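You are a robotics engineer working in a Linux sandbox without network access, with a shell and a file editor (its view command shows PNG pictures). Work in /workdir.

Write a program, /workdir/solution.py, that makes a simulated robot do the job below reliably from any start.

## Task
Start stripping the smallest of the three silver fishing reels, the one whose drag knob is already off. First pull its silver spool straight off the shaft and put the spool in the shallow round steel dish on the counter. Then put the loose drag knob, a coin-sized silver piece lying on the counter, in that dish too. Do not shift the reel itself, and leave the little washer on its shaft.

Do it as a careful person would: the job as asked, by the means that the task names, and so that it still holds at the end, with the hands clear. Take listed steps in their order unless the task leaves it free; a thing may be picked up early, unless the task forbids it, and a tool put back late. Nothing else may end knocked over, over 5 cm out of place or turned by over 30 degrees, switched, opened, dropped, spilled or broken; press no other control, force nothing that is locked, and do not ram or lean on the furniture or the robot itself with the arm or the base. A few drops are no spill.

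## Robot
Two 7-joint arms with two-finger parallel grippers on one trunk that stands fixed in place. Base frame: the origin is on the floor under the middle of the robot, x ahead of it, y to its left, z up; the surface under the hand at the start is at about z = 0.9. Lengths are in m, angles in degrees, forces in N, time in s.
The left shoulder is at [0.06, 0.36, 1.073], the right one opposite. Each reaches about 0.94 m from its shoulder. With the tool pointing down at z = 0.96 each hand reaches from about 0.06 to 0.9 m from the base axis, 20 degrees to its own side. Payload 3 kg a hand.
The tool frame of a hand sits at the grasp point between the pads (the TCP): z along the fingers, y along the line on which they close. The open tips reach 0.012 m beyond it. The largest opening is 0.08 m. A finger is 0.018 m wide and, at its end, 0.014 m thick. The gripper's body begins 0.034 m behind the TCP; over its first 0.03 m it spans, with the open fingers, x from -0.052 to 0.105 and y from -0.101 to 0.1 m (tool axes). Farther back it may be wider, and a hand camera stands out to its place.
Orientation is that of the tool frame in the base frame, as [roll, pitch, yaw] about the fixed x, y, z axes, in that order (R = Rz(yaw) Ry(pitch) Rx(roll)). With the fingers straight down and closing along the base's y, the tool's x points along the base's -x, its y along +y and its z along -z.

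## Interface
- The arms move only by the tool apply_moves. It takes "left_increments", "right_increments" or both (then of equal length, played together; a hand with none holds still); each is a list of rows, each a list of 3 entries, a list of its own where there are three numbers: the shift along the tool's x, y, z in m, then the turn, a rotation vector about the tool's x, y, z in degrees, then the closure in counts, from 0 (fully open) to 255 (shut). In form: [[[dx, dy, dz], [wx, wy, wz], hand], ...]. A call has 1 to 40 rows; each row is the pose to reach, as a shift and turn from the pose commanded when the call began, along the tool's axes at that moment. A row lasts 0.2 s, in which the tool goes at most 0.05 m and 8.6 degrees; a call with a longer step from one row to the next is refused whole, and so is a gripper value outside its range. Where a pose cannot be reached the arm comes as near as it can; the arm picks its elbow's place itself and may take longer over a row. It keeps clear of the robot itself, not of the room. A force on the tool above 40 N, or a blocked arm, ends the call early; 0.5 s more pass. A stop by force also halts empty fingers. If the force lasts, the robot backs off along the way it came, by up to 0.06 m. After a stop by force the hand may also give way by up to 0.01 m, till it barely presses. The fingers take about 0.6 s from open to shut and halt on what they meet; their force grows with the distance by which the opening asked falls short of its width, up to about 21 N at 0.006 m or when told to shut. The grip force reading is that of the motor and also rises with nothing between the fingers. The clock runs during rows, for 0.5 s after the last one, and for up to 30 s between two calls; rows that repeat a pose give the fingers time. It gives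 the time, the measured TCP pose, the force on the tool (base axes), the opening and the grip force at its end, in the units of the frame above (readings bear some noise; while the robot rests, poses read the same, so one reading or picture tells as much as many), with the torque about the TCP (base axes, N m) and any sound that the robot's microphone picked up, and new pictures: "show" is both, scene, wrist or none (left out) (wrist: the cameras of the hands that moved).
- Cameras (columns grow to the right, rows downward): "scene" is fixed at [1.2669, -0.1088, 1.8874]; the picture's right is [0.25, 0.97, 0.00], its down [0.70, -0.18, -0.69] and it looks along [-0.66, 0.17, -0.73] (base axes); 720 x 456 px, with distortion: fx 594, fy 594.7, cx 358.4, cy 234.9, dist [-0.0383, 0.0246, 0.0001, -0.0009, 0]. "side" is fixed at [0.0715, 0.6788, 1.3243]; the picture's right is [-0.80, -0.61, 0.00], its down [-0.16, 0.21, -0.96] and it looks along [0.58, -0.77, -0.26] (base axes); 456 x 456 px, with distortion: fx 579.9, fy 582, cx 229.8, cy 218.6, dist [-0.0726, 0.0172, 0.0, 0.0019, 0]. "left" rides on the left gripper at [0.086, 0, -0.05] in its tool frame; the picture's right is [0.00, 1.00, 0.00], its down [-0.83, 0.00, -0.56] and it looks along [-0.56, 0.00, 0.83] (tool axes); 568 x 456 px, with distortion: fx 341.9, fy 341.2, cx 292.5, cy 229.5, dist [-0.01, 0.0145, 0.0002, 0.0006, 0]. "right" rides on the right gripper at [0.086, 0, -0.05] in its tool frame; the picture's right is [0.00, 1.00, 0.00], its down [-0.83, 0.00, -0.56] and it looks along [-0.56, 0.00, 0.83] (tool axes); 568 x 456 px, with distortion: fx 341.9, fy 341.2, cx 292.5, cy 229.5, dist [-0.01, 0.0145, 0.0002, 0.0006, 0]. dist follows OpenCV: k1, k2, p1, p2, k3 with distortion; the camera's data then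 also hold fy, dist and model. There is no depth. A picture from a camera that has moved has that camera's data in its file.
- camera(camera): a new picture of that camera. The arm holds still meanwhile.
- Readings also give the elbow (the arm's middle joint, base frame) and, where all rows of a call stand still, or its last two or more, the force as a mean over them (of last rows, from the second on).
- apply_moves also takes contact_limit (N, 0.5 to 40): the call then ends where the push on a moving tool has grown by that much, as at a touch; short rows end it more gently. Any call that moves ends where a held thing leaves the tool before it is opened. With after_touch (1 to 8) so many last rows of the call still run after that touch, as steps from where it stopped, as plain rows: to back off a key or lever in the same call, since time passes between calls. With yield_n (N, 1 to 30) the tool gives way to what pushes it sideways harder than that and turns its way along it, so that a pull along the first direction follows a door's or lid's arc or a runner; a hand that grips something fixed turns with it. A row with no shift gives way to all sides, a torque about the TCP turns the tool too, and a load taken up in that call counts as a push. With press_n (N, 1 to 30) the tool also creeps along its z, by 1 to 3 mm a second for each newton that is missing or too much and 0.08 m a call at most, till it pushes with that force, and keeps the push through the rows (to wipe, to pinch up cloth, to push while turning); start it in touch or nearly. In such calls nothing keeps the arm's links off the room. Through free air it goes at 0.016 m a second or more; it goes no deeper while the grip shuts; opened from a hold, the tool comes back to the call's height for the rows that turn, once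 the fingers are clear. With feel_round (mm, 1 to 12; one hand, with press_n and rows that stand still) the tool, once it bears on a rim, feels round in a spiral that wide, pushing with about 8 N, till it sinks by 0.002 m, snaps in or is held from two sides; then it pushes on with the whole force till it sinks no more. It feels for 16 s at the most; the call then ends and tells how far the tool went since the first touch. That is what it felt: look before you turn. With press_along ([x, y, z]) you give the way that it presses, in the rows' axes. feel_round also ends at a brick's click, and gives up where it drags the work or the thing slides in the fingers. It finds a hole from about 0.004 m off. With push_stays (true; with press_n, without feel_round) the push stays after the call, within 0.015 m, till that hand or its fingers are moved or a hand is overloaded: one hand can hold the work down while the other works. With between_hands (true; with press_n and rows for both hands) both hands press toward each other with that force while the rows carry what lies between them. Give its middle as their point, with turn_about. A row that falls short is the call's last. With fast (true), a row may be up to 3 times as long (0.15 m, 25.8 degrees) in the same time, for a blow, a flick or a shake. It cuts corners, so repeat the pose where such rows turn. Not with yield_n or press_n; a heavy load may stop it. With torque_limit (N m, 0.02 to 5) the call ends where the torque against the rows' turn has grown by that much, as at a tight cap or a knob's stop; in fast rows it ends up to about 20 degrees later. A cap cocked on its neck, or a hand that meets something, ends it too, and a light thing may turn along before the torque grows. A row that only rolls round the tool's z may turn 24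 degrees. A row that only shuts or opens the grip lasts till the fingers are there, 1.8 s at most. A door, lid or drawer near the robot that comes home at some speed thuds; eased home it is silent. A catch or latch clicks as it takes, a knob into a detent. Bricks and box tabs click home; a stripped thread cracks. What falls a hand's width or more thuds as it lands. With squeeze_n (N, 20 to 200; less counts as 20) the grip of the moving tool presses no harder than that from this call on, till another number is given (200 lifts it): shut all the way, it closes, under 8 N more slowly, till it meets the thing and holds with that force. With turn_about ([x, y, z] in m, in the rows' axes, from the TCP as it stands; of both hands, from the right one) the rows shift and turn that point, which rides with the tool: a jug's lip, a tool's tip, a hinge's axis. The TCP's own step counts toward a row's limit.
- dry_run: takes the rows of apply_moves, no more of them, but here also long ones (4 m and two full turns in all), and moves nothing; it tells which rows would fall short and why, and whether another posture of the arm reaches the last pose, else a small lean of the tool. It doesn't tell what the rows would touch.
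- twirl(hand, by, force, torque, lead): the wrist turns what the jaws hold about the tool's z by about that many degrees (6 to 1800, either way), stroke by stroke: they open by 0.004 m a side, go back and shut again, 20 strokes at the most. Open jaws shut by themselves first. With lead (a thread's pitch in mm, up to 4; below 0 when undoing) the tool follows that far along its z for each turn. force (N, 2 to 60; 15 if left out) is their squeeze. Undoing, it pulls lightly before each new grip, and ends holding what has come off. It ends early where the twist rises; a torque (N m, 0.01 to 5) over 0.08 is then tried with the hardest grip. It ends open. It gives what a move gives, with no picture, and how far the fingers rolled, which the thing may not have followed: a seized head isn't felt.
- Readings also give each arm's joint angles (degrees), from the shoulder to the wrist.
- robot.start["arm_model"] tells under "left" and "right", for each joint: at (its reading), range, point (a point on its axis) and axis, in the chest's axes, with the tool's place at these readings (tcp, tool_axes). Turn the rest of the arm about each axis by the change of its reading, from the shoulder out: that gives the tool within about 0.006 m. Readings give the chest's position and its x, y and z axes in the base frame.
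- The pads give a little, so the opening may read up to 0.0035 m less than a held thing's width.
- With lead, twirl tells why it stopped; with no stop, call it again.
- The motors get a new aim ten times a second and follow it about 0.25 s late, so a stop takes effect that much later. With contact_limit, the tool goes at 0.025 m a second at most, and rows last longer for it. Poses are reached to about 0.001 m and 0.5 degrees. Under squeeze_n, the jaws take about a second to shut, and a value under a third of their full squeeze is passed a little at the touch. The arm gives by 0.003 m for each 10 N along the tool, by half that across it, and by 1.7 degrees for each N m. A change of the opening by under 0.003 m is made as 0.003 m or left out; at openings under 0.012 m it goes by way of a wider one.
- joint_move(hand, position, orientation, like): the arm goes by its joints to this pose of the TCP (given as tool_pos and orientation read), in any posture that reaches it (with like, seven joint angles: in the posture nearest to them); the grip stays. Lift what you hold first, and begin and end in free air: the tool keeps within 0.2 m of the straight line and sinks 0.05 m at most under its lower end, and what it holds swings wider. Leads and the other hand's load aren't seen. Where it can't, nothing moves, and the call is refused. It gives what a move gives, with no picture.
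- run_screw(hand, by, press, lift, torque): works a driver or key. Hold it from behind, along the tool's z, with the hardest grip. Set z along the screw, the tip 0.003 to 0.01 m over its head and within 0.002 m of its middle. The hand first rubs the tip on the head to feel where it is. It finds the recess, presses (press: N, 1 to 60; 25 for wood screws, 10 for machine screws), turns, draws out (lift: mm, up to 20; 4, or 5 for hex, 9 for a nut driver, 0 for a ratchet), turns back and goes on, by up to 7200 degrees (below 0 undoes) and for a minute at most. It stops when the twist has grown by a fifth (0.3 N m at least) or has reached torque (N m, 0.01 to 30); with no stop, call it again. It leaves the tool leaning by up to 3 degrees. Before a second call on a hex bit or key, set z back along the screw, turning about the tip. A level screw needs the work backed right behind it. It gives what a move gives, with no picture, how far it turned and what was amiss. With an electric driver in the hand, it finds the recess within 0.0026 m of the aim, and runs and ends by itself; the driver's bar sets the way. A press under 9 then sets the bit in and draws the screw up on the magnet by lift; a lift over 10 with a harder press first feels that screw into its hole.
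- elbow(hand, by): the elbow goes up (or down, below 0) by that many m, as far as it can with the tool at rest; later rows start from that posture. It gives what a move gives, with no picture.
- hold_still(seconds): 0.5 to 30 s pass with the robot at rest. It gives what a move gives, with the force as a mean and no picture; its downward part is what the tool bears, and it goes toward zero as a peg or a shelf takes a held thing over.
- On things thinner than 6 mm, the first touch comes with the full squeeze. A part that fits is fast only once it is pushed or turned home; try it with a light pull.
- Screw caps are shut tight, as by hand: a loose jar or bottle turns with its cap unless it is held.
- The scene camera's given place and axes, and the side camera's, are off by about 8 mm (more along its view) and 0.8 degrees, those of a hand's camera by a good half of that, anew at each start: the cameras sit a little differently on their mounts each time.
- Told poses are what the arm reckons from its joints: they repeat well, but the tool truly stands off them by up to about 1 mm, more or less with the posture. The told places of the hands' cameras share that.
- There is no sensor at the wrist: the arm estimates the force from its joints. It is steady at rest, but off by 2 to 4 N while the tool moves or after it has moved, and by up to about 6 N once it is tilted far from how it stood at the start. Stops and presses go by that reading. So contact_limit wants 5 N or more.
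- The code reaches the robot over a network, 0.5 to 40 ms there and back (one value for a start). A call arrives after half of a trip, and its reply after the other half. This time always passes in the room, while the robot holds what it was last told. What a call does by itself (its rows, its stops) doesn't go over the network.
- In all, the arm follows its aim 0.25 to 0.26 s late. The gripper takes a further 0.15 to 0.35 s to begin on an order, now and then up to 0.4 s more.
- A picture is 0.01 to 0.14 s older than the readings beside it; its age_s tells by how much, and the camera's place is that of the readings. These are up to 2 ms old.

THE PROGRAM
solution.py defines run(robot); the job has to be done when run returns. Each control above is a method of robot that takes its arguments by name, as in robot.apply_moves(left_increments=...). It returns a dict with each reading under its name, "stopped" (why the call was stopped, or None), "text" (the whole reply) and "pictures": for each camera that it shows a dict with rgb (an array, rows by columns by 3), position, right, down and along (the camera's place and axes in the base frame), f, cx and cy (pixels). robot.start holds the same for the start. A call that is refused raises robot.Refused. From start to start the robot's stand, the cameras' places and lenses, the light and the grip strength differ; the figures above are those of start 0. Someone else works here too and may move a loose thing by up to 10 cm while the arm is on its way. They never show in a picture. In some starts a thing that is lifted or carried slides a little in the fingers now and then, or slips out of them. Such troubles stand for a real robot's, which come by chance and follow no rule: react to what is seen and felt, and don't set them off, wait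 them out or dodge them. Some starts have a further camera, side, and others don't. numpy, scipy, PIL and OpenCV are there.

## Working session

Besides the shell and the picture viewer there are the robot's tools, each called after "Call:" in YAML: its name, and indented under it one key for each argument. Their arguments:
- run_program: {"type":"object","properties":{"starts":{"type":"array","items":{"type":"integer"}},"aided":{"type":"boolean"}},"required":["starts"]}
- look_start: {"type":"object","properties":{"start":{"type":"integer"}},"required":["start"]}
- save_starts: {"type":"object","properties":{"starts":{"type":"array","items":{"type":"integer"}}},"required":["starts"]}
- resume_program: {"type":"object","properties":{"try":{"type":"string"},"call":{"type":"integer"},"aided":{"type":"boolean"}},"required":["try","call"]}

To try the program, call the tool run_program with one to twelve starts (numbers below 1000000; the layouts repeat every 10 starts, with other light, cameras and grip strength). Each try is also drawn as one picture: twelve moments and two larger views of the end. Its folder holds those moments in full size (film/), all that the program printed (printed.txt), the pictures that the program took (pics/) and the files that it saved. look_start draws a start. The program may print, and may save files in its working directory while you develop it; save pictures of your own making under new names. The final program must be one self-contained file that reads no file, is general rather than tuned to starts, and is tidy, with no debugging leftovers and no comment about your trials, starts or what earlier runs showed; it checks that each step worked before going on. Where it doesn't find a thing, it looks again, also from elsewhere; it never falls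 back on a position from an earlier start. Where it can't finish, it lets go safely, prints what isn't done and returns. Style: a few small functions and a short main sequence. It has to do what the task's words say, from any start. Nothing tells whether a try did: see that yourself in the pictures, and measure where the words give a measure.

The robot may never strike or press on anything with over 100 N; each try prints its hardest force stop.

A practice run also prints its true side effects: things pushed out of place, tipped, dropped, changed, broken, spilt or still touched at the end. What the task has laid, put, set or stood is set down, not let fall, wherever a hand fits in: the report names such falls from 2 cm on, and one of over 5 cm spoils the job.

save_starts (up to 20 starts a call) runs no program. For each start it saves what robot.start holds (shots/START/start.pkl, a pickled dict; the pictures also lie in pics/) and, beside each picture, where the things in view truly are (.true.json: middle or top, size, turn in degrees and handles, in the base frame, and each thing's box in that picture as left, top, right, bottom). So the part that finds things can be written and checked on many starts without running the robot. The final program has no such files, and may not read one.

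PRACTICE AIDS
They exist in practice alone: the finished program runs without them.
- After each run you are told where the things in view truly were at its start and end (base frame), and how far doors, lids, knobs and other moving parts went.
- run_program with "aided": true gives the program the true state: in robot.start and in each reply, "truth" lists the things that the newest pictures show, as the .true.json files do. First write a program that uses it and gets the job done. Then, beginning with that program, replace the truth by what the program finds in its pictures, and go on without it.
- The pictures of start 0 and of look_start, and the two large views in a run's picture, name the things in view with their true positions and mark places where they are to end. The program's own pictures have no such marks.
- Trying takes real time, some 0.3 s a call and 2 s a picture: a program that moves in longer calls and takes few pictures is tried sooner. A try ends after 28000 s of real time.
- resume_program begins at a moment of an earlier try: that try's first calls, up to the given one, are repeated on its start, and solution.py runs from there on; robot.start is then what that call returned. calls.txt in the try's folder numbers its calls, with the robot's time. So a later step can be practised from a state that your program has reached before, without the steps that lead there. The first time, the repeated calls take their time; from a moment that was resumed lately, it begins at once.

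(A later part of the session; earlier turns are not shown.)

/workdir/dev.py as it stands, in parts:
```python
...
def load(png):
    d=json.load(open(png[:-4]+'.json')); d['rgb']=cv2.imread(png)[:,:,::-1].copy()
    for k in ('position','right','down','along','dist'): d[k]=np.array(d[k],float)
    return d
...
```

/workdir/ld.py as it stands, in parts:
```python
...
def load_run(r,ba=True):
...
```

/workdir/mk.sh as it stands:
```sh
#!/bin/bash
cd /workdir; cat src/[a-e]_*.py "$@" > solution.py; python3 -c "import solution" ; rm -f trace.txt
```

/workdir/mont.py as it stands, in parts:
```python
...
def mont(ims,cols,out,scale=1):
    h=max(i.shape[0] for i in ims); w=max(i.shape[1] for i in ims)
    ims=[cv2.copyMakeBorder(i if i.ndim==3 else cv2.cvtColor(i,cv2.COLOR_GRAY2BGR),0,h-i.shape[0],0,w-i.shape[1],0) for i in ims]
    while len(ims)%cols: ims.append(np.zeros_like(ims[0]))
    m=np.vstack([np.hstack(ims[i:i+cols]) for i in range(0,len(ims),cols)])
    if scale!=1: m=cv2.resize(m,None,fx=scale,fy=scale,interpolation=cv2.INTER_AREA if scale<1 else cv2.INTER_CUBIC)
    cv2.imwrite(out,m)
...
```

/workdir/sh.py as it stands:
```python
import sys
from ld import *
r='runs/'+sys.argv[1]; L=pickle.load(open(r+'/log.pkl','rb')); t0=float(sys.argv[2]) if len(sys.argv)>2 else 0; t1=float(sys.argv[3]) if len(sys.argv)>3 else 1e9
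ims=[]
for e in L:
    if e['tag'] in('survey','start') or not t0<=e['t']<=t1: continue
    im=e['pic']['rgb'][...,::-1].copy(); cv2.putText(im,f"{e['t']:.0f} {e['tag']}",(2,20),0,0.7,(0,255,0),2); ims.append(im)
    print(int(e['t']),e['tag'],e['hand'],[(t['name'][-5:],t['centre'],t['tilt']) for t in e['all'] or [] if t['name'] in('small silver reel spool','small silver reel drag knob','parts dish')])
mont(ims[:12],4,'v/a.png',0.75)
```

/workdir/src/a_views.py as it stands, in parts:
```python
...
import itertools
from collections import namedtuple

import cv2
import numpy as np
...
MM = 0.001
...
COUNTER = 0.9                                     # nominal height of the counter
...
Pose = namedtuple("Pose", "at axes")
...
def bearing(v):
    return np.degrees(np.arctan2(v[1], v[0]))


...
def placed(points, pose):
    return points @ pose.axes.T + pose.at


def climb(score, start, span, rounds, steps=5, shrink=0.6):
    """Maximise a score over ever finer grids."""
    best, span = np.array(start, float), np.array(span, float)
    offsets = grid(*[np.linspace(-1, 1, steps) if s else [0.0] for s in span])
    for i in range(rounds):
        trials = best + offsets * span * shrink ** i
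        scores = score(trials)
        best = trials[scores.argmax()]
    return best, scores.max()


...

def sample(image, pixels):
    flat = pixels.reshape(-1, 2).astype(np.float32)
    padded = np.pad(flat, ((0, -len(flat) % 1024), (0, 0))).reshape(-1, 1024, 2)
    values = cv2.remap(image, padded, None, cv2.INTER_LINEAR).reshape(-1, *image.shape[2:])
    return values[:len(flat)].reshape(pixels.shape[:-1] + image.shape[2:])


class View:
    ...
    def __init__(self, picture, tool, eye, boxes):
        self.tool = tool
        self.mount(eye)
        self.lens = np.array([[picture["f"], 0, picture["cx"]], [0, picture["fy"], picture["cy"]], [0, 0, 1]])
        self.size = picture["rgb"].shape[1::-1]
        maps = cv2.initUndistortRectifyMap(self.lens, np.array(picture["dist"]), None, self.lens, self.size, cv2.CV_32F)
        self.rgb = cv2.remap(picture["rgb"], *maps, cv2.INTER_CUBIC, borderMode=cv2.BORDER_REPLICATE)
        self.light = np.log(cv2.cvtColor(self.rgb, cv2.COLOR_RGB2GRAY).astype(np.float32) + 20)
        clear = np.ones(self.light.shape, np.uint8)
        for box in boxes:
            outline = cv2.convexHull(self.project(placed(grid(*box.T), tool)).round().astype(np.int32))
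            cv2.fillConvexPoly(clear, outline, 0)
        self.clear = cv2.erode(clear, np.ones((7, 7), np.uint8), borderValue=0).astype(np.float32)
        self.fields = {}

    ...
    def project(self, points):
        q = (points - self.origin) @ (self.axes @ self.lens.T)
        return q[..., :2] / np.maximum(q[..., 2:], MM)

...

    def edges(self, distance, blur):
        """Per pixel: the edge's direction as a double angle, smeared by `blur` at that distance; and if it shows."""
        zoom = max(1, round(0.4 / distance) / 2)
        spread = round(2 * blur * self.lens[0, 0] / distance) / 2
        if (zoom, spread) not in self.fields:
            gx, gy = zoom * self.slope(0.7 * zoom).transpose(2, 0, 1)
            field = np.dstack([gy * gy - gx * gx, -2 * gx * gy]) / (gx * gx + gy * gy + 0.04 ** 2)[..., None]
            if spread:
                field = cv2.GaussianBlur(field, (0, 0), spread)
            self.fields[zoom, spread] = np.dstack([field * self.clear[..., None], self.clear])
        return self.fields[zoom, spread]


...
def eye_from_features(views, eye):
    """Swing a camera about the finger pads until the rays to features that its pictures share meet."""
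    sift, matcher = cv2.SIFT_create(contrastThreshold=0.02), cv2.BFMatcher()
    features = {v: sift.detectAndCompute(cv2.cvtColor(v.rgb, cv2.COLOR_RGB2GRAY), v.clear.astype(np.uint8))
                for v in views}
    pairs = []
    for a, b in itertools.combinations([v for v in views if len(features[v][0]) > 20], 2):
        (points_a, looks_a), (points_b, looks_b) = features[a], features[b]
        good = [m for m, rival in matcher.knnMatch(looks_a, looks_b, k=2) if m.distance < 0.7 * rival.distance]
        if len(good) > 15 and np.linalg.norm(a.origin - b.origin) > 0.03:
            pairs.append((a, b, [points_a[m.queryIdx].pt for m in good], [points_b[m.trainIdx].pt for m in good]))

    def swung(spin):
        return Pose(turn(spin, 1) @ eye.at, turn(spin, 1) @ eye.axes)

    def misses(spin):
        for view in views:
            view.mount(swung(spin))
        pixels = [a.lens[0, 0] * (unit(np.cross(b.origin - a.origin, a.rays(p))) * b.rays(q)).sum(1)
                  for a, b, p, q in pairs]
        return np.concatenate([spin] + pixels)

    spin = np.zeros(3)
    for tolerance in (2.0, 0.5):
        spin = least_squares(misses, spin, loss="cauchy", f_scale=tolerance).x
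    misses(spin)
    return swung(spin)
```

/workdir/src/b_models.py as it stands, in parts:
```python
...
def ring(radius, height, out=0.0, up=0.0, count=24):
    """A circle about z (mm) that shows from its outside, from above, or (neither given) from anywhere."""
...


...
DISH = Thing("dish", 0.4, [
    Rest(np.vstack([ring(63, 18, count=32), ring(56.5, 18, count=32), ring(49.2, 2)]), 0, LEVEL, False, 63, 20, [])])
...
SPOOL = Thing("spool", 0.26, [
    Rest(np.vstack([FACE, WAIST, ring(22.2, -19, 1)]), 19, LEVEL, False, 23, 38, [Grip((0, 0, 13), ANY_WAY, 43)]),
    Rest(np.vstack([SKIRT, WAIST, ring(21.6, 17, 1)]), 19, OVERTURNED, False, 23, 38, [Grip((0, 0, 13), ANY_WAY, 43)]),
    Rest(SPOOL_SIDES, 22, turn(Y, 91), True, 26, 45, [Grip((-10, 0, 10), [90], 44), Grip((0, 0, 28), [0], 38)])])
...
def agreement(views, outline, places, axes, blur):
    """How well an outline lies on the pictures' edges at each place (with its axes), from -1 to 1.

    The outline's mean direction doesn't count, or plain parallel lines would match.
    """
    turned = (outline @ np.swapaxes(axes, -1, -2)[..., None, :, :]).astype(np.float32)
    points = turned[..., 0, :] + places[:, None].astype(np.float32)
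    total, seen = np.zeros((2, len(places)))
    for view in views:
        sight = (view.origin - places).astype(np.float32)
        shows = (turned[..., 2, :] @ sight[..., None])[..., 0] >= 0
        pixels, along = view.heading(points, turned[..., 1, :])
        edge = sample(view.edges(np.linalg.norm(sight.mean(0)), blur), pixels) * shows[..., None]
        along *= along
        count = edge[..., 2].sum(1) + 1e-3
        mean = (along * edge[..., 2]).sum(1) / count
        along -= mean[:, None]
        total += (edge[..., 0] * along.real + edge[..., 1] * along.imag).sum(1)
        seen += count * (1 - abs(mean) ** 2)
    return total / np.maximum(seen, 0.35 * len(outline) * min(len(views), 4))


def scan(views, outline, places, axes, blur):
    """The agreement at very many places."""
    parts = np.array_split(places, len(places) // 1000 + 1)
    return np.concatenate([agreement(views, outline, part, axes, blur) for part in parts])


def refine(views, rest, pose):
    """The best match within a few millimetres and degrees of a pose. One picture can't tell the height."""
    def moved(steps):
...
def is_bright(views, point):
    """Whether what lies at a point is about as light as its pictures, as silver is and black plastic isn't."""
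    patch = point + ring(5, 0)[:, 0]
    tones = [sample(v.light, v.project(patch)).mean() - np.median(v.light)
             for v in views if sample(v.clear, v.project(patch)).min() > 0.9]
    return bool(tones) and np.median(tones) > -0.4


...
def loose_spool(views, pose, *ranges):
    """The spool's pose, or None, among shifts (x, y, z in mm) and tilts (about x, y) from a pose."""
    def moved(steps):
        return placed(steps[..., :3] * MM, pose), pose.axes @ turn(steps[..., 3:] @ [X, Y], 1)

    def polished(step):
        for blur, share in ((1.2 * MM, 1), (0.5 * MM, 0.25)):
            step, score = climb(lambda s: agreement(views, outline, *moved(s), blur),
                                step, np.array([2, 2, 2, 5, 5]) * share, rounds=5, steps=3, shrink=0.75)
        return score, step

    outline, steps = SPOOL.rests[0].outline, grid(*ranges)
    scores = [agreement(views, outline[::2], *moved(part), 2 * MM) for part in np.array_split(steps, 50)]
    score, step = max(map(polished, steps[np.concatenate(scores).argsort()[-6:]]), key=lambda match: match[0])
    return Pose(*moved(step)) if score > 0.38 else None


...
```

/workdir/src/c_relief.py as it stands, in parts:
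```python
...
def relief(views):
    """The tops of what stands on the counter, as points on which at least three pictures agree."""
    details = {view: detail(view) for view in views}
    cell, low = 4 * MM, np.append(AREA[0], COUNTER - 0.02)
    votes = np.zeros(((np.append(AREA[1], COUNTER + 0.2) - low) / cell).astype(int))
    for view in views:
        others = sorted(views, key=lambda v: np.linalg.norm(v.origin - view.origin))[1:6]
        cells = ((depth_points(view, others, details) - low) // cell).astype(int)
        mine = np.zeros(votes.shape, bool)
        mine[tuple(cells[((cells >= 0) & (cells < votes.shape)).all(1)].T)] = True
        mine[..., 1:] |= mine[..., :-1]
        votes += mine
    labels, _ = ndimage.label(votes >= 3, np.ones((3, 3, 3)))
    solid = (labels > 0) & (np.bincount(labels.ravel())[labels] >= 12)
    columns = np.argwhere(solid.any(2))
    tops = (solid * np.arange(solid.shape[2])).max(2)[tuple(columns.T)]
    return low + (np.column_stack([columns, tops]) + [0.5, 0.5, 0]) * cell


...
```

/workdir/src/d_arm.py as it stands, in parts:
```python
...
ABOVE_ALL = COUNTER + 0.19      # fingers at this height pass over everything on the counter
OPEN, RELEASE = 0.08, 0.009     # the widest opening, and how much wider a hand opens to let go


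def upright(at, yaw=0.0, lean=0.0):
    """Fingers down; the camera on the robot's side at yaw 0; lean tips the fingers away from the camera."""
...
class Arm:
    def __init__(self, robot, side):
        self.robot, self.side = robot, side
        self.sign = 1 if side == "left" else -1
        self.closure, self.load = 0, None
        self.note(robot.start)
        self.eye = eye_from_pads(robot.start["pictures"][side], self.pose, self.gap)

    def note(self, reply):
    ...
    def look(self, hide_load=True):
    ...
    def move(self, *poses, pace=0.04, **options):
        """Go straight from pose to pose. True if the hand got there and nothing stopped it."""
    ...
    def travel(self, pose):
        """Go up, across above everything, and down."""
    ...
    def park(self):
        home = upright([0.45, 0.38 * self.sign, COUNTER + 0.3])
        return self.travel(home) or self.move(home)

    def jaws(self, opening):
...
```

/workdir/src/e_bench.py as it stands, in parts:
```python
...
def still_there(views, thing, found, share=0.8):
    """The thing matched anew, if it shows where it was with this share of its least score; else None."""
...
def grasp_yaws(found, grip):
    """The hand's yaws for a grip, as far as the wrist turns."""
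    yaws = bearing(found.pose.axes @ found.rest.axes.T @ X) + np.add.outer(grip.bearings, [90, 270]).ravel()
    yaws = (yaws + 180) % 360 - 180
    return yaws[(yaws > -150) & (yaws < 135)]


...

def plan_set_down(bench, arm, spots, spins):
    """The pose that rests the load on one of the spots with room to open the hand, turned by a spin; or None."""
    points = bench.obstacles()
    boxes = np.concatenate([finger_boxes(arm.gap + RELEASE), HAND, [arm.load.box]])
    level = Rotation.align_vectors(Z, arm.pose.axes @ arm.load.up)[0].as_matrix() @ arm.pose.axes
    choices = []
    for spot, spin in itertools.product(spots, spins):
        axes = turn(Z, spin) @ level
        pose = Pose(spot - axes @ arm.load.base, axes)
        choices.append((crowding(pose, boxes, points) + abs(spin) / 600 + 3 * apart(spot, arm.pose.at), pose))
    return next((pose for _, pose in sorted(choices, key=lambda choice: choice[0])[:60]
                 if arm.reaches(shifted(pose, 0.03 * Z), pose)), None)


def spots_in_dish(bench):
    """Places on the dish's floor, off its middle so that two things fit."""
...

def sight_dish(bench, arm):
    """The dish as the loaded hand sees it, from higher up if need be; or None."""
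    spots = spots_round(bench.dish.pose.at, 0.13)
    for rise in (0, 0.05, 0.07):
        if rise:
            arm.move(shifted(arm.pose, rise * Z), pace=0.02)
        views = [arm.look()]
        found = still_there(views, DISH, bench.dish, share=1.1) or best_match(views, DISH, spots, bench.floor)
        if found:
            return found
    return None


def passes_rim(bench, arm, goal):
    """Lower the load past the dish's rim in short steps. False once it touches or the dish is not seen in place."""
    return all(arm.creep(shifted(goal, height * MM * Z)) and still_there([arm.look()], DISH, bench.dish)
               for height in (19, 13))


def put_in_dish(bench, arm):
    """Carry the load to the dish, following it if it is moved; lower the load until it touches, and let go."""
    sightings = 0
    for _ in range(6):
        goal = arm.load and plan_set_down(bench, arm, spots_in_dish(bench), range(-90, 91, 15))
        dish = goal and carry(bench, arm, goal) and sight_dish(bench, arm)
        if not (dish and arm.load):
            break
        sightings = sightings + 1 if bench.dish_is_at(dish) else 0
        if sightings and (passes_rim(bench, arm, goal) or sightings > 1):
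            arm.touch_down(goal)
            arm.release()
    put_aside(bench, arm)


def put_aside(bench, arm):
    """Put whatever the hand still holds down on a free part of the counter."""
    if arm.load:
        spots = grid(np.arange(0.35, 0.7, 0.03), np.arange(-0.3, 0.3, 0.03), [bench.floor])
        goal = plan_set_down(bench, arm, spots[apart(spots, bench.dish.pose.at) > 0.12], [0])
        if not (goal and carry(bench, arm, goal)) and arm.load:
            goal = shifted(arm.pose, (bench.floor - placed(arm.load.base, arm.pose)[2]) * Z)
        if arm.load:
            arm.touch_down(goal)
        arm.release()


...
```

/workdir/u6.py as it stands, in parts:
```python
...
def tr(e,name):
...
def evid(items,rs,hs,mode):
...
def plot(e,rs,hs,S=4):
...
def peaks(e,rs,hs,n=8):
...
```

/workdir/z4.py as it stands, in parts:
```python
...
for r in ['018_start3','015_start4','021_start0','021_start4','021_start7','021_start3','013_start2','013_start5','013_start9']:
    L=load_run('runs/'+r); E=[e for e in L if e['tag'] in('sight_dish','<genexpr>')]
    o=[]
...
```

```bash
cd /workdir; ls runs | grep 028; ls runs/028_start15 2>/dev/null; free -m; df -h . | tail -1; ./tr.sh 028_start11 028_start12 028_start13 028_start14 028_start19
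```

```text
028_start11
028_start12
028_start13
028_start14
028_start15
028_start16
028_start17
028_start19
pics
printed.txt
solution.py
trace.txt
               total        used        free      shared  buff/cache   available
Mem:            3984         361        3318          13         531        3623
Swap:              0           0           0
/dev/vda        252G  5.4G   76G   7% /
== 028_start11
48 B reel 20 0.45@[721 130 961]az95; 100 shut left 0.0437 [721 134 967]y79; 100 load [ 0. -0. 27] [-0. 0. -1.]; 113 load [ 0. -0. 29] [-0.01 0.01 -1. ]; 113 take_aside None; 113 set_down [455 -59 932]y33; 117 carry z 957-957 end[957, 957, 957, 957] n15; 123 touch [455 -60 933 ]y33; 173 B spool 20 0.52@[454 -60 922]z1; 173 B knob 20 0.65@[757 35 898]z1; 173 grasp left w27 90 0; 211 S knob 3 0.47@[757 35 901]z1; 211 S knob 1 0.51@[757 34 901]z1; 216 touch [757 35 913]y90; 217 shut left 0.0265 [757 35 913]y90; 217 set_down [494 -37 915]y30; 221 carry z 940-940 end[940, 940, 940, 940] n15; 221 S dish 1 None 0.39@[473 -49 899]z1; 221 B dish 1 None; 222 S dish 1 None 0.44@[473 -49 899]z1; 222 B dish 1 0.44@[473 -49 899]z1; 226 S dish 1 None 0.30@[473 -49 899]z1; 226 set_down [494 -37 915]y30; 228 S dish 1 None 0.37@[473 -49 899]z1; 228 B dish 1 None; 237 touch [494 -37 917]y30; 310 B spool 20 0.50@[455 -60 922]z1; 310 B knob 20 0.52@[493 -35 902]z1
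== 028_start12
49 B reel 20 0.37@[721 81 961]az95; 102 shut left 0.0427 [719 86 965]y78; 102 load [ 0. -0. 27] [-0. 0. -1.]; 115 load [ 3. 0. 26] [-0.02 -0.  -1. ]; 115 take_aside None; 115 set_down [ 457 -108 930]y33; 120 carry z 955-955 end[955, 955, 955, 955] n15; 125 touch [ 457 -108 929]y33; 174 B spool 20 0.49@[ 456 -109  921]z1; 174 B knob 20 0.61@[757 -14 900]z1; 174 grasp left w27 -130 -25; 185 S knob 3 0.44@[758 -14 899]z1; 185 S knob 1 None 0.28@[759 -12 899]z1; 246 B spool 20 0.46@[ 456 -108 922]z1; 246 B knob 20 0.56@[757 -14 900]z1; 246 grasp right w27 110 12; 288 S knob 3 0.47@[757 -13 900]z1; 288 S knob 1 0.52@[757 -14 900]z1; 294 touch [756 -11 914]y110; 295 shut right 0.0252 [756 -11 914]y110; 295 set_down [491 -88 916]y-160; 300 carry z 941-941 end[941, 941, 941, 941] n18; 307 touch [491 -88 918]y-160; 316 short right [ 468 -246 1150]y-72 [ 450 -380 1200]y-0; 316 short right [ 466 -247 1152 ]y-72 [ 450 -380 1200]y-0; 344 short right [ 466 -247 1152]y-71 [ 550 -380 1190]y-0; 345 short right [ 466 -247 1152]y-72 [ 660 -340 1190]y-0; 346 short right [ 465 -248 1152]y-72 [ 480 -300 1190]y-0; 347 short right [ 465 -246 1153]y-71 [ 600 -260 1190]y-0; 348 short right [ 464 -246 1155]y-71 [ 400 -220 1190]y-0; 350 short right [ 463 -245 1155]y-70 [ 550 -180 1190]y-0; 351 short right [ 463 -244 1155]y-70 [ 660 -140 1190]y-0; 352 short right [ 463 -242 1156]y-70 [ 480 -100 1190]y-0; 353 short right [ 463 -240 1157]y-70 [ 600 -60 1190]y-0; 354 short right [ 462 -236 1158]y-69 [ 400 -20 1190]y-0; 355 short right [ 461 -237 1158]y-69 [ 450 -380 1200]y-0; 356 short right [ 460 -237 1159]y-69 [ 450 -380 1200]y-0; 356 B spool 20 None; 386 short right [ 459 -237 1160]y-68 [ 450 -380 1200]y-0; 387 short right [ 458 -237 1161]y-68 [ 450 -380 1200]y-0; 412 short right [ 457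 -238 1162]y-68 [ 550 -380 1190]y30; 413 short right [ 457 -237 1163]y-68 [ 660 -340 1190]y30; 414 short right [ 456 -237 1164]y-68 [ 480 -300 1190]y30; 416 short right [ 456 -236 1164]y-67 [ 600 -260 1190]y30; 417 short right [ 455 -235 1165]y-67 [ 400 -220 1190]y30; 418 short right [ 455 -235 1165]y-67 [ 550 -180 1190]y30; 419 short right [ 454 -234 1166]y-67 [ 660 -140 1190]y30; 420 short right [ 454 -233 1166]y-66 [ 480 -100 1190]y30; 421 short right [ 454 -231 1167]y-66 [ 600 -60 1190]y30; 422 short right [ 453 -228 1168]y-65 [ 400 -20 1190]y30; 424 short right [ 452 -228 1169]y-65 [ 450 -380 1200]y-0; 424 short right [ 451 -229 1170 ]y-64 [ 450 -380 1200]y-0; 424 B spool 20 0.52@[ 457 -109 921]z1; 424 B knob 20 0.76@[495 -86 901]z1; 456 short right [ 450 -230 1171]y-64 [ 450 -380 1200]y-0; 457 short right [ 449 -230 1171]y-64 [ 450 -380 1200]y-0
== 028_start13
48 B reel 20 0.41@[670 81 960]az95; 101 shut left 0.0426 [669 84 965]y78; 101 load [ 0. 0. 27] [-0. 0. -1.]; 115 load [ 2. 1. 29] [-0.02 -0.03 -1. ]; 115 take_aside None; 115 set_down [ 406 -110 931]y34; 119 carry z 956-960 end[960, 960, 956, 956] n15; 125 touch [ 407 -110 931 ]y34; 174 B spool 20 0.52@[ 405 -113 919]z1; 174 B knob 20 0.55@[709 -14 896]z1; 174 grasp right w27 90 0; 212 S knob 3 0.37@[708 -14 898]z1; 212 S knob 1 None 0.32@[716 -20 898]z1; 286 B spool 20 0.52@[ 405 -112 919]z1; 286 B knob 20 0.58@[624 -22 896]z1; 286 grasp right w27 90 0; 325 S knob 3 0.54@[623 -23 900]z1; 325 S knob 1 0.53@[622 -23 900]z1; 331 touch [623 -22 911]y90; 332 shut right 0.0259 [622 -23 912 ]y90; 332 set_down [445 -88 915]y30; 336 carry z 940-940 end[940, 940, 940, 940] n11; 339 S dish 1 None 0.32@[423 -99 899]z1; 339 set_down [443 -88 915]y30; 341 S dish 1 None 0.43@[ 423 -100 899]z1; 341 B dish 1 0.43@[ 423 -100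 899]z1; 348 touch [443 -88 916 ]y30; 408 B spool 20 0.52@[ 406 -114 919 ]z1; 408 B knob 20 0.52@[445 -90 898]z1
== 028_start14
48 B reel 20 0.40@[720 130 963 ]az94; 102 shut left 0.0432 [719 135 967]y76; 102 load [ 0. 0. 27] [-0. 0. -1.]; 116 load [-0. -0. 27] [ 0. 0. -1.]; 116 take_aside None; 116 set_down [490 -39 932]y33; 118 STOP stopped in row 8 (left hand): the held thing left the tool; the comman [546 100 956]y3; 118 short left [546 100 956]y33 [490 -39 957]y33; 118 carry z 957-957 end[957, 957, 957, 957] n14; 167 B spool 20 0.45@[571 151 919]z1; 167 grasp left w43 -70 0; 210 S spool 3 0.49@[571 152 919]z1; 210 S spool 1 0.55@[571 152 919]z1; 216 shut left 0.0419 [571 152 926]y-70; 216 set_down [472 -29 930]y-85; 220 carry z 955-955 end[955, 955, 955, 955] n12; 227 touch [472 -30 930]y-85; 288 B spool 20 0.47@[472 -30 923]z1; 288 B knob 20 0.53@[756 34 898]z1; 288 grasp left w27 100 0; 329 S knob 3 0.42@[757 36 899]z1; 329 S knob 1 0.52@[757 36 899]z1; 335 touch [758  36 913]y100; 337 shut left 0.025 [758  36 913]y100; 337 set_down [473 -73 917]y85; 342 carry z 942-942 end[942, 942, 942, 942] n18; 349 touch [473 -74 916]y85; 408 B spool 20 0.48@[472 -29 922]z1; 408 B knob 20 0.52@[473 -74 902]z1
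== 028_start19
50 B reel 20 0.40@[671 80 960]az95; 105 shut left 0.0427 [671 83 965]y77; 105 load [ 0. 0. 27] [ 0. 0. -1.]; 118 load [ 3. 0. 27] [-0.03 -0.02 -1. ]; 118 take_aside None; 118 set_down [ 405 -108 929]y33; 122 carry z 954-958 end[958, 954, 954, 954] n15; 128 touch [ 406 -109 929]y33; 179 B spool 20 0.50@[ 403 -110 922]z1; 179 B knob 20 0.61@[707 -15 898]z1; 179 grasp right w27 90 0; 190 S knob 3 0.54@[706 -14 899]z1; 190 S knob 1 0.55@[706 -15 899]z1; 196 touch [706 -14 912]y90; 198 shut right 0.0262 [706 -14 912]y90; 198 set_down [443 -88 915]y30; 202 carry z 940-940 end[940, 940, 940, 940] n15; 202 S dish 1 None 0.43@[ 422 -100 899]z1; 202 B dish 1 0.43@[ 422 -100 899]z1; 210 touch [443 -87 916]y30; 272 B spool 20 0.48@[ 404 -110 922]z1; 272 B knob 20 0.51@[444 -90 902]z1
```

```bash
cd /workdir; ./tr.sh 028_start15 028_start16 028_start17; for s in 15 16 17; do ls runs/028_start$s/pics | wc -l; ls -la --time-style=full-iso runs/028_start$s | tail -4; done;  ls -la --time-style=full-iso runs/028_start1[1-49]/trace.txt runs/028_start1[1-49]/solution.py
```

```text
== 028_start15
49 B reel 20 0.43@[721 80 960]az93; 103 shut left 0.0433 [721 85 966]y77; 103 load [ 0. -0. 27] [-0. 0. -1.]; 117 load [ 2. 0. 29] [-0.03 -0.01 -1. ]; 117 take_aside None; 117 set_down [ 456 -109  933]y33; 121 carry z 958-962 end[962, 958, 958, 958] n15; 127 touch [ 456 -109 932]y33; 176 B spool 20 0.55@[ 454 -110 922]z1
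== 028_start16
51 B reel 20 0.36@[669 81 959]az93; 104 shut left 0.0433 [668 85 967]y78; 104 load [ 0. 0. 27] [-0. 0. -1.]; 118 load [ 6. 0. 29] [-0.07 -0.  -1. ]; 118 take_aside None; 118 set_down [ 409 -107 932]y33; 122 carry z 957-961 end[961, 957, 957, 957] n15; 128 touch [ 409 -107 931]y33; 181 B spool 20 0.50@[ 406 -106 921 ]z1
== 028_start17
50 B reel 20 0.43@[721 129 961]az93; 103 shut left 0.0432 [719 135 964]y78; 103 load [ 0. 0. 27] [-0. 0. -1.]; 116 load [ 4. 1. 28] [-0.  -0.03 -1. ]; 116 take_aside None; 116 set_down [458 -57 929]y33; 121 carry z 954-954 end[954, 954, 954, 954] n16; 126 touch [459 -57 930]y33
110
drwxr-xr-x  2 agent agent  4096 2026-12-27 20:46:50.255657360 +0000 pics
-rw-r--r--  1 agent agent     0 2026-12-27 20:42:13.231246972 +0000 printed.txt
-rw-r--r--  1 agent agent 47076 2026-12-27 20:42:12.866273008 +0000 solution.py
-rw-r--r--  1 agent agent   975 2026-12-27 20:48:31.915091772 +0000 trace.txt
110
drwxr-xr-x  2 agent agent  4096 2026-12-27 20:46:42.052341786 +0000 pics
-rw-r--r--  1 agent agent     0 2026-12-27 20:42:33.555369977 +0000 printed.txt
-rw-r--r--  1 agent agent 47076 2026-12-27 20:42:33.184940985 +0000 solution.py
-rw-r--r--  1 agent agent   975 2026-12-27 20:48:13.555090894 +0000 trace.txt
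110
drwxr-xr-x  2 agent agent  4096 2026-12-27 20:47:06.004969878 +0000 pics
-rw-r--r--  1 agent agent     0 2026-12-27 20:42:34.200107708 +0000 printed.txt
-rw-r--r--  1 agent agent 47076 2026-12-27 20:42:33.888853334 +0000 solution.py
-rw-r--r--  1 agent agent   919 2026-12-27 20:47:51.103089821 +0000 trace.txt
-rw-r--r-- 1 agent agent 47076 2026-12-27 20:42:12.583668567 +0000 runs/028_start11/solution.py
-rw-r--r-- 1 agent agent  2114 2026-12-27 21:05:20.683139997 +0000 runs/028_start11/trace.txt
-rw-r--r-- 1 agent agent 47076 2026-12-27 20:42:11.979073608 +0000 runs/028_start12/solution.py
-rw-r--r-- 1 agent agent  4193 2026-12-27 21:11:35.483157915 +0000 runs/028_start12/trace.txt
-rw-r--r-- 1 agent agent 47076 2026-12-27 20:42:12.426912173 +0000 runs/028_start13/solution.py
-rw-r--r-- 1 agent agent  2361 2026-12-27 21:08:02.883147751 +0000 runs/028_start13/trace.txt
-rw-r--r-- 1 agent agent 47076 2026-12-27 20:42:33.669446417 +0000 runs/028_start14/solution.py
-rw-r--r-- 1 agent agent  2342 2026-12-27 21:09:54.091153068 +0000 runs/028_start14/trace.txt
-rw-r--r-- 1 agent agent 47076 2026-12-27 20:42:32.202675012 +0000 runs/028_start19/solution.py
-rw-r--r-- 1 agent agent  1827 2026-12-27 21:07:20.819145740 +0000 runs/028_start19/trace.txt
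```

```bash
cd /workdir; cat > x6.py <<'EOF'
from u6 import *
ims=[]
for r in ('028_start11','028_start13','028_start19'):
    L=load_run('runs/'+r,ba=True)
    H=[e for e in L if e['tag'] in('sight_dish','<genexpr>')]
    for e in H:
        v=e['view']; d=tr(e,'parts dish'); 
        if not d: print('no dish'); continue
        p=Pose(np.r_[d['centre'][:2],0.9],np.eye(3)); f=refine([v],DISH.rests[0],p)
        print(r,e['tag'],e['hand'],round(e['t']),e['p'],round(f.score,2))
        if e['t']>190:
            im=v.rgb[...,::-1].copy(); im[v.clear<1]=im[v.clear<1]//2+np.uint8([60,0,0])
            for q in v.project(placed(DISH.rests[0].outline[:,0],f.pose)): cv2.circle(im,tuple(np.int32(q)),2,(0,0,255),-1)
            cv2.putText(im,f'{r[4:]} {e["t"]:.0f} {f.score:.2f}',(5,20),0,0.7,(0,255,255),2); ims.append(im)
mont(ims[:12],4,'v/a.png',0.65)
EOF
python3 x6.py
```

```text
028_start11 sight_dish left 117 [ 0.45 -0.06  0.96] 0.57
028_start11 <genexpr> left 119 [ 0.46 -0.06  0.95] 0.6
028_start11 <genexpr> left 120 [ 0.45 -0.06  0.95] 0.61
028_start11 sight_dish left 221 [ 0.49 -0.04  0.94] 0.43
028_start11 sight_dish left 222 [ 0.49 -0.04  0.99] 0.48
028_start11 <genexpr> left 226 [ 0.5  -0.04  0.93] 0.39
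028_start11 sight_dish left 228 [ 0.49 -0.04  0.94] 0.41
028_start11 sight_dish left 229 [ 0.49 -0.04  0.99] 0.49
028_start11 <genexpr> left 233 [ 0.5  -0.04  0.93] 0.4
028_start11 <genexpr> left 234 [ 0.49 -0.04  0.93] 0.41
028_start13 sight_dish left 119 [ 0.41 -0.11  0.96] 0.63
028_start13 <genexpr> left 120 [ 0.41 -0.11  0.95] 0.64
028_start13 <genexpr> left 122 [ 0.41 -0.11  0.95] 0.63
028_start13 sight_dish right 336 [ 0.45 -0.09  0.94] 0.48
028_start13 <genexpr> right 337 [ 0.45 -0.09  0.93] 0.36
028_start13 <genexpr> right 339 [ 0.45 -0.09  0.93] 0.32
028_start13 sight_dish right 341 [ 0.44 -0.09  0.94] 0.46
028_start13 <genexpr> right 342 [ 0.44 -0.09  0.93] 0.41
028_start13 <genexpr> right 344 [ 0.44 -0.09  0.93] 0.35
028_start19 sight_dish left 122 [ 0.41 -0.11  0.95] 0.65
028_start19 <genexpr> left 124 [ 0.41 -0.11  0.95] 0.67
028_start19 <genexpr> left 125 [ 0.41 -0.11  0.94] 0.66
028_start19 sight_dish right 202 [ 0.44 -0.09  0.94] 0.47
028_start19 <genexpr> right 204 [ 0.44 -0.09  0.93] 0.39
028_start19 <genexpr> right 206 [ 0.44 -0.09  0.93] 0.36
```

View /workdir/v/a.png

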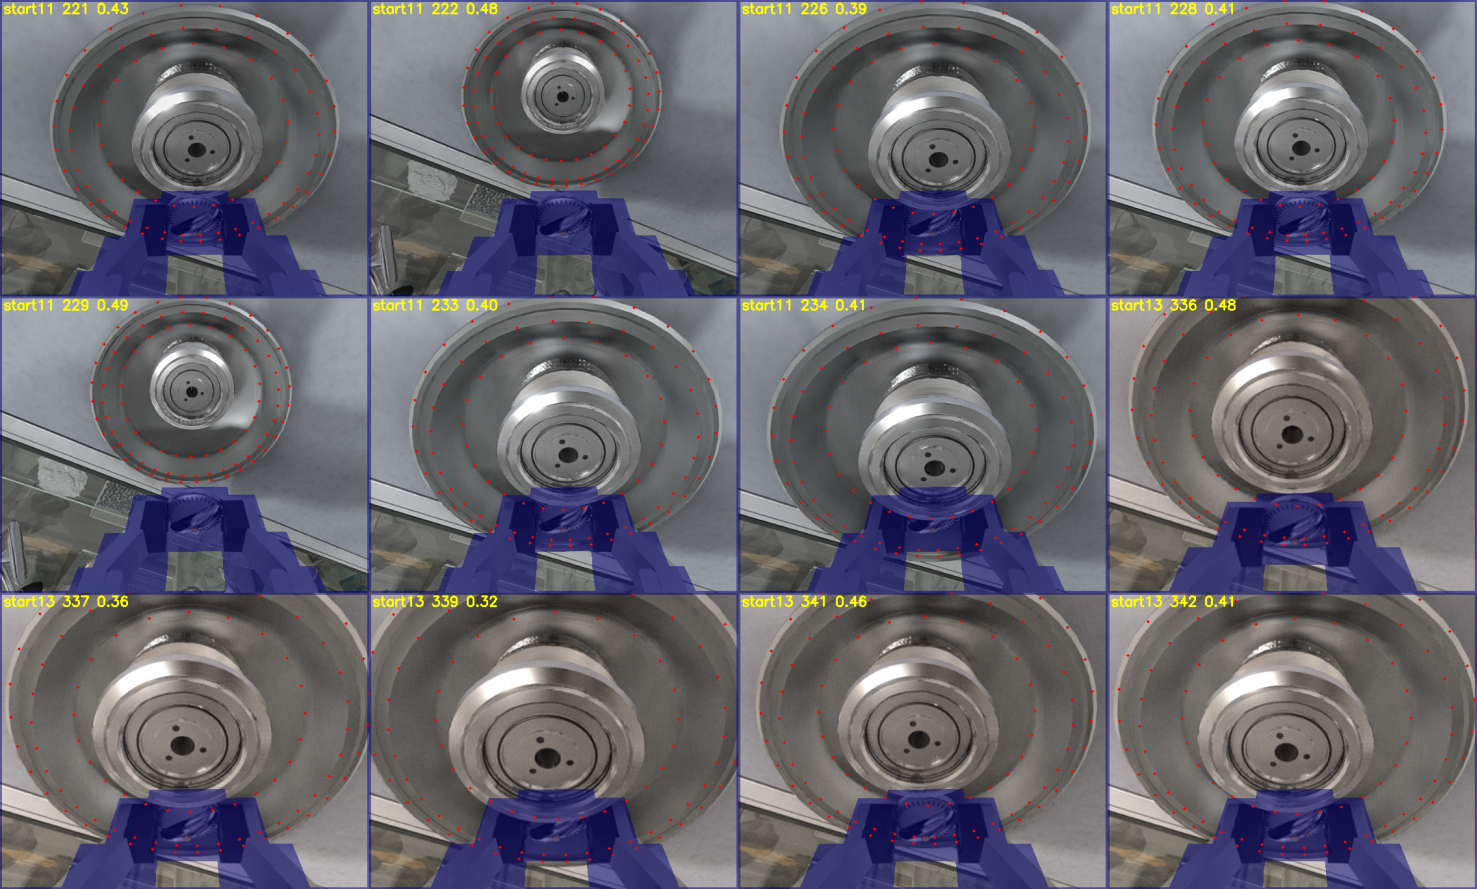

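```bash
cd /workdir; cat > x7.py <<'EOF'
from u6 import *
near=[];far=[];sur=[]
for r in sorted(glob.glob('runs/028_start1[1-49]')+glob.glob('runs/021*')):
    L=load_run(r,ba=True); row=[]
    for e in L:
        d=tr(e,'parts dish'); s=tr(e,'small silver reel spool')
        if not d: continue
        v=e['view']; p=Pose(np.r_[d['centre'][:2],0.9],np.eye(3))
        if e['tag'] in('sight_dish','<genexpr>'):
            f=refine([v],DISH.rests[0],p); 
            withspool=e['gap']<0.035
            (near if withspool else far).append((v,f.pose))
            if withspool and s:
                ps=Pose(np.array(s['centre']),np.eye(3)); g=refine([v],SPOOL.rests[0],ps)
                fl=max(refine([v],SPOOL.rests[0],Pose(ps.at+o,ps.axes)).score for o in ring(15,0,count=6)[:,0])
                row.append(f'{f.score:.2f}/{g.score:.2f}({np.linalg.norm(g.pose.at-ps.at)*1e3:.0f}mm)/{fl:.2f}')
    print(r,row,flush=True)
    for e in L:
        e['view'].fields={}
        if e['tag'] not in('sight_dish','<genexpr>'): e['view']=None
rs=np.arange(44,68,0.25)*1e-3; hs=np.arange(-2,24,0.25)*1e-3; ims=[]
for it in (near,far):
    e=evid(it,rs,hs,'top'); ims.append(plot(e,rs,hs,6)); print('dish',peaks(e,rs,hs,6))
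mont(ims,2,'v/a.png',1)
EOF
python3 x7.py
```

```text
runs/021_start0 ['0.44/0.67(1mm)/0.36', '0.44/0.67(1mm)/0.36', '0.45/0.64(1mm)/0.32']
runs/021_start3 ['0.50/0.64(1mm)/0.31', '0.44/0.60(1mm)/0.28', '0.41/0.60(0mm)/0.28']
runs/021_start4 ['0.50/0.02(10mm)/0.03', '0.53/0.00(12mm)/0.00', '0.59/0.00(12mm)/0.00']
runs/021_start7 ['0.47/0.61(0mm)/0.27', '0.41/0.56(0mm)/0.26', '0.36/0.61(0mm)/0.24']
runs/028_start11 ['0.43/0.62(1mm)/0.29', '0.48/0.66(1mm)/0.33', '0.39/0.64(2mm)/0.31', '0.41/0.66(1mm)/0.30', '0.49/0.66(1mm)/0.33', '0.40/0.66(1mm)/0.30', '0.41/0.61(1mm)/0.27']
runs/028_start12 ['0.47/0.19(2mm)/0.19', '0.46/0.20(3mm)/0.13', '0.41/0.12(3mm)/0.07']
runs/028_start13 ['0.48/0.65(1mm)/0.32', '0.36/0.66(0mm)/0.33', '0.32/0.63(0mm)/0.30', '0.46/0.65(0mm)/0.31', '0.41/0.64(1mm)/0.34', '0.35/0.63(0mm)/0.31']
runs/028_start14 ['0.53/0.04(3mm)/0.06', '0.61/0.01(3mm)/0.04', '0.58/0.00(4mm)/0.02']
runs/028_start19 ['0.47/0.60(0mm)/0.29', '0.39/0.61(1mm)/0.28', '0.36/0.60(1mm)/0.26']
dish (61.5,21.2):0.68 (62.8,20.8):0.59 (63.2,19.2):0.56 (56.5,17.8):0.52 (49.8,2.0):0.51 (59.5,19.2):0.47
dish (63.2,19.5):0.74 (56.5,18.0):0.74 (63.0,17.5):0.69 (62.2,16.0):0.67 (60.5,20.0):0.61 (60.0,18.2):0.59
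```

```bash
cd /workdir; cp -r src src_bak1; python3 - <<'EOF'
def rep(p,a,b):
    s=open(p).read(); assert s.count(a)==1,(p,a); open(p,'w').write(s.replace(a,b))
A='/workdir/src/a_views.py';B='/workdir/src/b_models.py';C='/workdir/src/c_relief.py';D='/workdir/src/d_arm.py';E='/workdir/src/e_bench.py'
rep(A,'''def climb(score''','''def in_parts(score, trials):
    """Score very many trials, a thousand at a time."""
    return np.concatenate([score(part) for part in np.array_split(trials, len(trials) // 1000 + 1)])


def climb(score''')
rep(A,"        scores = score(trials)\n","        scores = in_parts(score, trials)\n")
rep(A,"def sample(image, pixels):","def sample(image, pixels, outside=0):")
rep(A,"    values = cv2.remap(image, padded, None, cv2.INTER_LINEAR).reshape(-1, *image.shape[2:])\n    return values[:len(flat)].reshape(pixels.shape[:-1] + image.shape[2:])",
 "    values = cv2.remap(image, padded, None, cv2.INTER_LINEAR, borderValue=(outside,) * 3)\n    return values.reshape(-1, *image.shape[2:])[:len(flat)].reshape(pixels.shape[:-1] + image.shape[2:])")
rep(A,'''        self.rgb = cv2.remap(picture["rgb"], *maps, cv2.INTER_CUBIC, borderMode=cv2.BORDER_REPLICATE)
        self.light = np.log(cv2.cvtColor(self.rgb, cv2.COLOR_RGB2GRAY).astype(np.float32) + 20)
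''','''        self.grey = cv2.remap(cv2.cvtColor(picture["rgb"], cv2.COLOR_RGB2GRAY), *maps, cv2.INTER_CUBIC,
                              borderMode=cv2.BORDER_REPLICATE)
        self.light = np.log(self.grey.astype(np.float32) + 20)
''')
rep(A,'''        self.size = picture["rgb"].shape[1::-1]
        maps = cv2.initUndistortRectifyMap(self.lens, np.array(picture["dist"]), None, self.lens, self.size, cv2.CV_32F)
''','''        size = picture["rgb"].shape[1::-1]
        maps = cv2.initUndistortRectifyMap(self.lens, np.array(picture["dist"]), None, self.lens, size, cv2.CV_32F)
''')
rep(A,"borderValue=0).astype(np.float32)\n","borderValue=0)\n")
rep(A,'''    def edges(self, distance, blur):
        """Per pixel: the edge's direction as a double angle, smeared by `blur` at that distance; and if it shows."""
''','''    def edges(self, pixels, distance, blur):
        """At each pixel: the edge's direction as a double angle, smeared by `blur` at that distance; if it shows."""
''')
rep(A,'''            self.fields[zoom, spread] = np.dstack([field * self.clear[..., None], self.clear])
        return self.fields[zoom, spread]
''','''            field = np.dstack([field * self.clear[..., None], self.clear])
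            self.fields[zoom, spread] = (127 * field + 128.5).astype(np.uint8)
        return (sample(self.fields[zoom, spread], pixels, outside=128).astype(np.float32) - 128) / 127
''')
rep(A,'''    features = {v: sift.detectAndCompute(cv2.cvtColor(v.rgb, cv2.COLOR_RGB2GRAY), v.clear.astype(np.uint8))
                for v in views}
''','''    features = {view: sift.detectAndCompute(view.grey, view.clear) for view in views}
''')
rep(B,"sample(view.edges(np.linalg.norm(sight.mean(0)), blur), pixels) * shows","view.edges(pixels, np.linalg.norm(sight.mean(0)), blur) * shows")
rep(B,'''    parts = np.array_split(places, len(places) // 1000 + 1)
    return np.concatenate([agreement(views, outline, part, axes, blur) for part in parts])
''','''    return in_parts(lambda part: agreement(views, outline, part, axes, blur), places)
''')
rep(B,'''    scores = [agreement(views, outline[::2], *moved(part), 2 * MM) for part in np.array_split(steps, 50)]
    score, step = max(map(polished, steps[np.concatenate(scores).argsort()[-6:]]), key=lambda match: match[0])
''','''    scores = in_parts(lambda part: agreement(views, outline[::2], *moved(part), 2 * MM), steps)
    score, step = max(map(polished, steps[scores.argsort()[-6:]]), key=lambda match: match[0])
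''')
rep(B,"sample(v.clear, v.project(patch)).min() > 0.9]","sample(v.clear, v.project(patch)).all()]")
rep(C,"/ cell).astype(int))\n","/ cell).astype(int), np.uint8)\n")
# wrist range and parking
rep(D,'''OPEN, RELEASE = 0.08, 0.009     # the widest opening, and how much wider a hand opens to let go
''','''OPEN, RELEASE = 0.08, 0.009     # the widest opening, and how much wider a hand opens to let go
YAWS = (-150, 135)              # how far the wrists turn, with the fingers down
''')
rep(D,'''        self.closure, self.load = 0, None
''','''        self.closure, self.load = 0, None
        self.posture = robot.start[side + "_joint angles"]
''')
rep(D,'''        home = upright([0.45, 0.38 * self.sign, COUNTER + 0.3])
        return self.travel(home) or self.move(home)
''','''        """Go up and to the arm's own side; by the joints if it is wound up too far to go straight."""
        home = upright([0.45, 0.38 * self.sign, COUNTER + 0.3])
        if not (self.travel(home) or self.move(home)) and self.pose.at[2] > ABOVE_ALL:
            with suppress(self.robot.Refused):
                self.note(self.robot.joint_move(hand=self.side, position=home.at.tolist(), orientation=[180, 0, 180],
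                                                like=list(self.posture)))
''')
rep(A,"from collections import namedtuple\n","from collections import namedtuple\nfrom contextlib import suppress\n")
rep(E,"    return yaws[(yaws > -150) & (yaws < 135)]\n","    return [yaw for yaw in yaws if YAWS[0] < yaw < YAWS[1]]\n")
rep(E,'''def plan_set_down(bench, arm, spots, spins):
    """The pose that rests the load on one of the spots with room to open the hand, turned by a spin; or None."""
''','''def plan_set_down(bench, arm, spots):
    """The pose that rests the load on one of the spots with room to open the hand; or None."""
''')
rep(E,'''    choices = []
    for spot, spin in itertools.product(spots, spins):
''','''    spins = [spin for spin in range(-90, 91, 15) if YAWS[0] < bearing(-level[:, 0]) + spin < YAWS[1]]
    choices = []
    for spot, spin in itertools.product(spots, spins):
''')
rep(E,"plan_set_down(bench, arm, spots_in_dish(bench), range(-90, 91, 15))","plan_set_down(bench, arm, spots_in_dish(bench))")
rep(E,"> 0.12], [0])","> 0.12])")
rep(E,'''def sight_dish(bench, arm):''','''def dish_in_place(bench, views, share=0.8):
    """The dish, if it shows where it was or the spool in it, which hides much of it, clearly does; else None."""
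    spool = bench.contents.get(SPOOL.name)
    return still_there(views, DISH, bench.dish, share) or spool and still_there(views, SPOOL, spool, 1.8) and bench.dish


def sight_dish(bench, arm):''')
rep(E,"found = still_there(views, DISH, bench.dish, share=1.1) or best_match","found = dish_in_place(bench, views, share=1.1) or best_match")
rep(E,"and still_there([arm.look()], DISH, bench.dish)\n","and dish_in_place(bench, [arm.look()])\n")
EOF
python3 x5.py; python3 -c "
import pickle;d=pickle.load(open('shots/0/start.pkl','rb'));print([k for k in d]); print([(j['range']) for j in d['arm_model']['left']['joints']] if 'joints' in d['arm_model']['left'] else d['arm_model']['left'])"; awk 'length>120{print FILENAME": "FNR": "length}' src/*.py
```

```text
start 92 MB 0.5 s
loaded 152 MB 0.5 s
pads 167 MB 0.6 s
feat 240 MB 3.5 s
pads 240 MB 3.5 s
feat 258 MB 5.8 s
relief 279 MB 11.6 s
0.720941930266555
dish 279 MB 15.8 s
0.4048639896785442 [0.671438  0.080212  0.9607875]
knobless reel 279 MB 22.4 s
[4, 3, 3, 3, 3, 3, 3, 3, 3, 3, 2, 3, 2, 3, 3, 3, 3, 3, 3, 3]
relief 303 MB 28.1 s
0.7077029755411796
dish 303 MB 32.2 s
0.5123438037159648 [ 0.40373   -0.110351   0.9223375]
spool 303 MB 46.9 s
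0.611969249757638 [ 0.707081 -0.015869  0.898825]
drag knob 303 MB 52.8 s
[4, 5, 5, 5, 5, 5, 6, 6, 6, 6, 4, 5, 5, 5, 5, 5, 6, 6, 5, 5]
['stopped', 'text', 'time_s', 'left_tool_pos', 'left_orientation', 'left_contact_force', 'left_ft_torque', 'left_finger_gap', 'left_grip_force', 'left_joint angles', 'left_elbow', 'right_tool_pos', 'right_orientation', 'right_contact_force', 'right_ft_torque', 'right_finger_gap', 'right_grip_force', 'right_joint angles', 'right_elbow', 'chest position', 'chest axes', 'pictures', 'arm_model']
{'at': [4.95, 1.85, 4.78, 87.5, -0.14, 90.65, 9.68], 'range': [[-164.0, 164.0], [-99.0, 99.0], [-164.0, 164.0], [6.0, 174.0], [-164.0, 164.0], [-33.0, 179.0], [-209.0, 119.0]], 'point': [[0.06, 0.36, 0.0], [0.06, 0.36, 0.0], [0.0702, 0.3591, 0.3158], [0.1514, 0.3452, 0.3132], [0.529, 0.2807, 0.4001], [0.529, 0.2807, 0.4001], [0.6158, 0.2658, 0.2931]], 'axis': [[0.0, 0.0, -1.0], [0.0863, 0.9963, 0.0], [-0.0322, 0.0028, -0.9995], [0.1689, 0.9856, -0.0027], [-0.9856, 0.1689, -0.0115], [0.1689, 0.9856, -0.0002], [-0.0001, 0.0002, 1.0]], 'slides': [False, False, False, False, False, False, False], 'tcp': [0.6158, 0.2658, 0.1931], 'tool_axes': [[-1.0, 0.0008, -0.0001], [0.0008, 1.0, -0.0002], [0.0001, -0.0002, -1.0]]}
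```

```bash
cd /workdir; ./mk.sh devlog.py; sed -i 's/v\.rgb\[\.\.\.,::-1\]\.copy()/cv2.cvtColor(v.grey,cv2.COLOR_GRAY2BGR)/' x2.py x6.py sh.py; grep -n "rgb" sh.py | head
```

```text
7:    im=e['pic']['rgb'][...,::-1].copy(); cv2.putText(im,f"{e['t']:.0f} {e['tag']}",(2,20),0,0.7,(0,255,0),2); ims.append(im)
```

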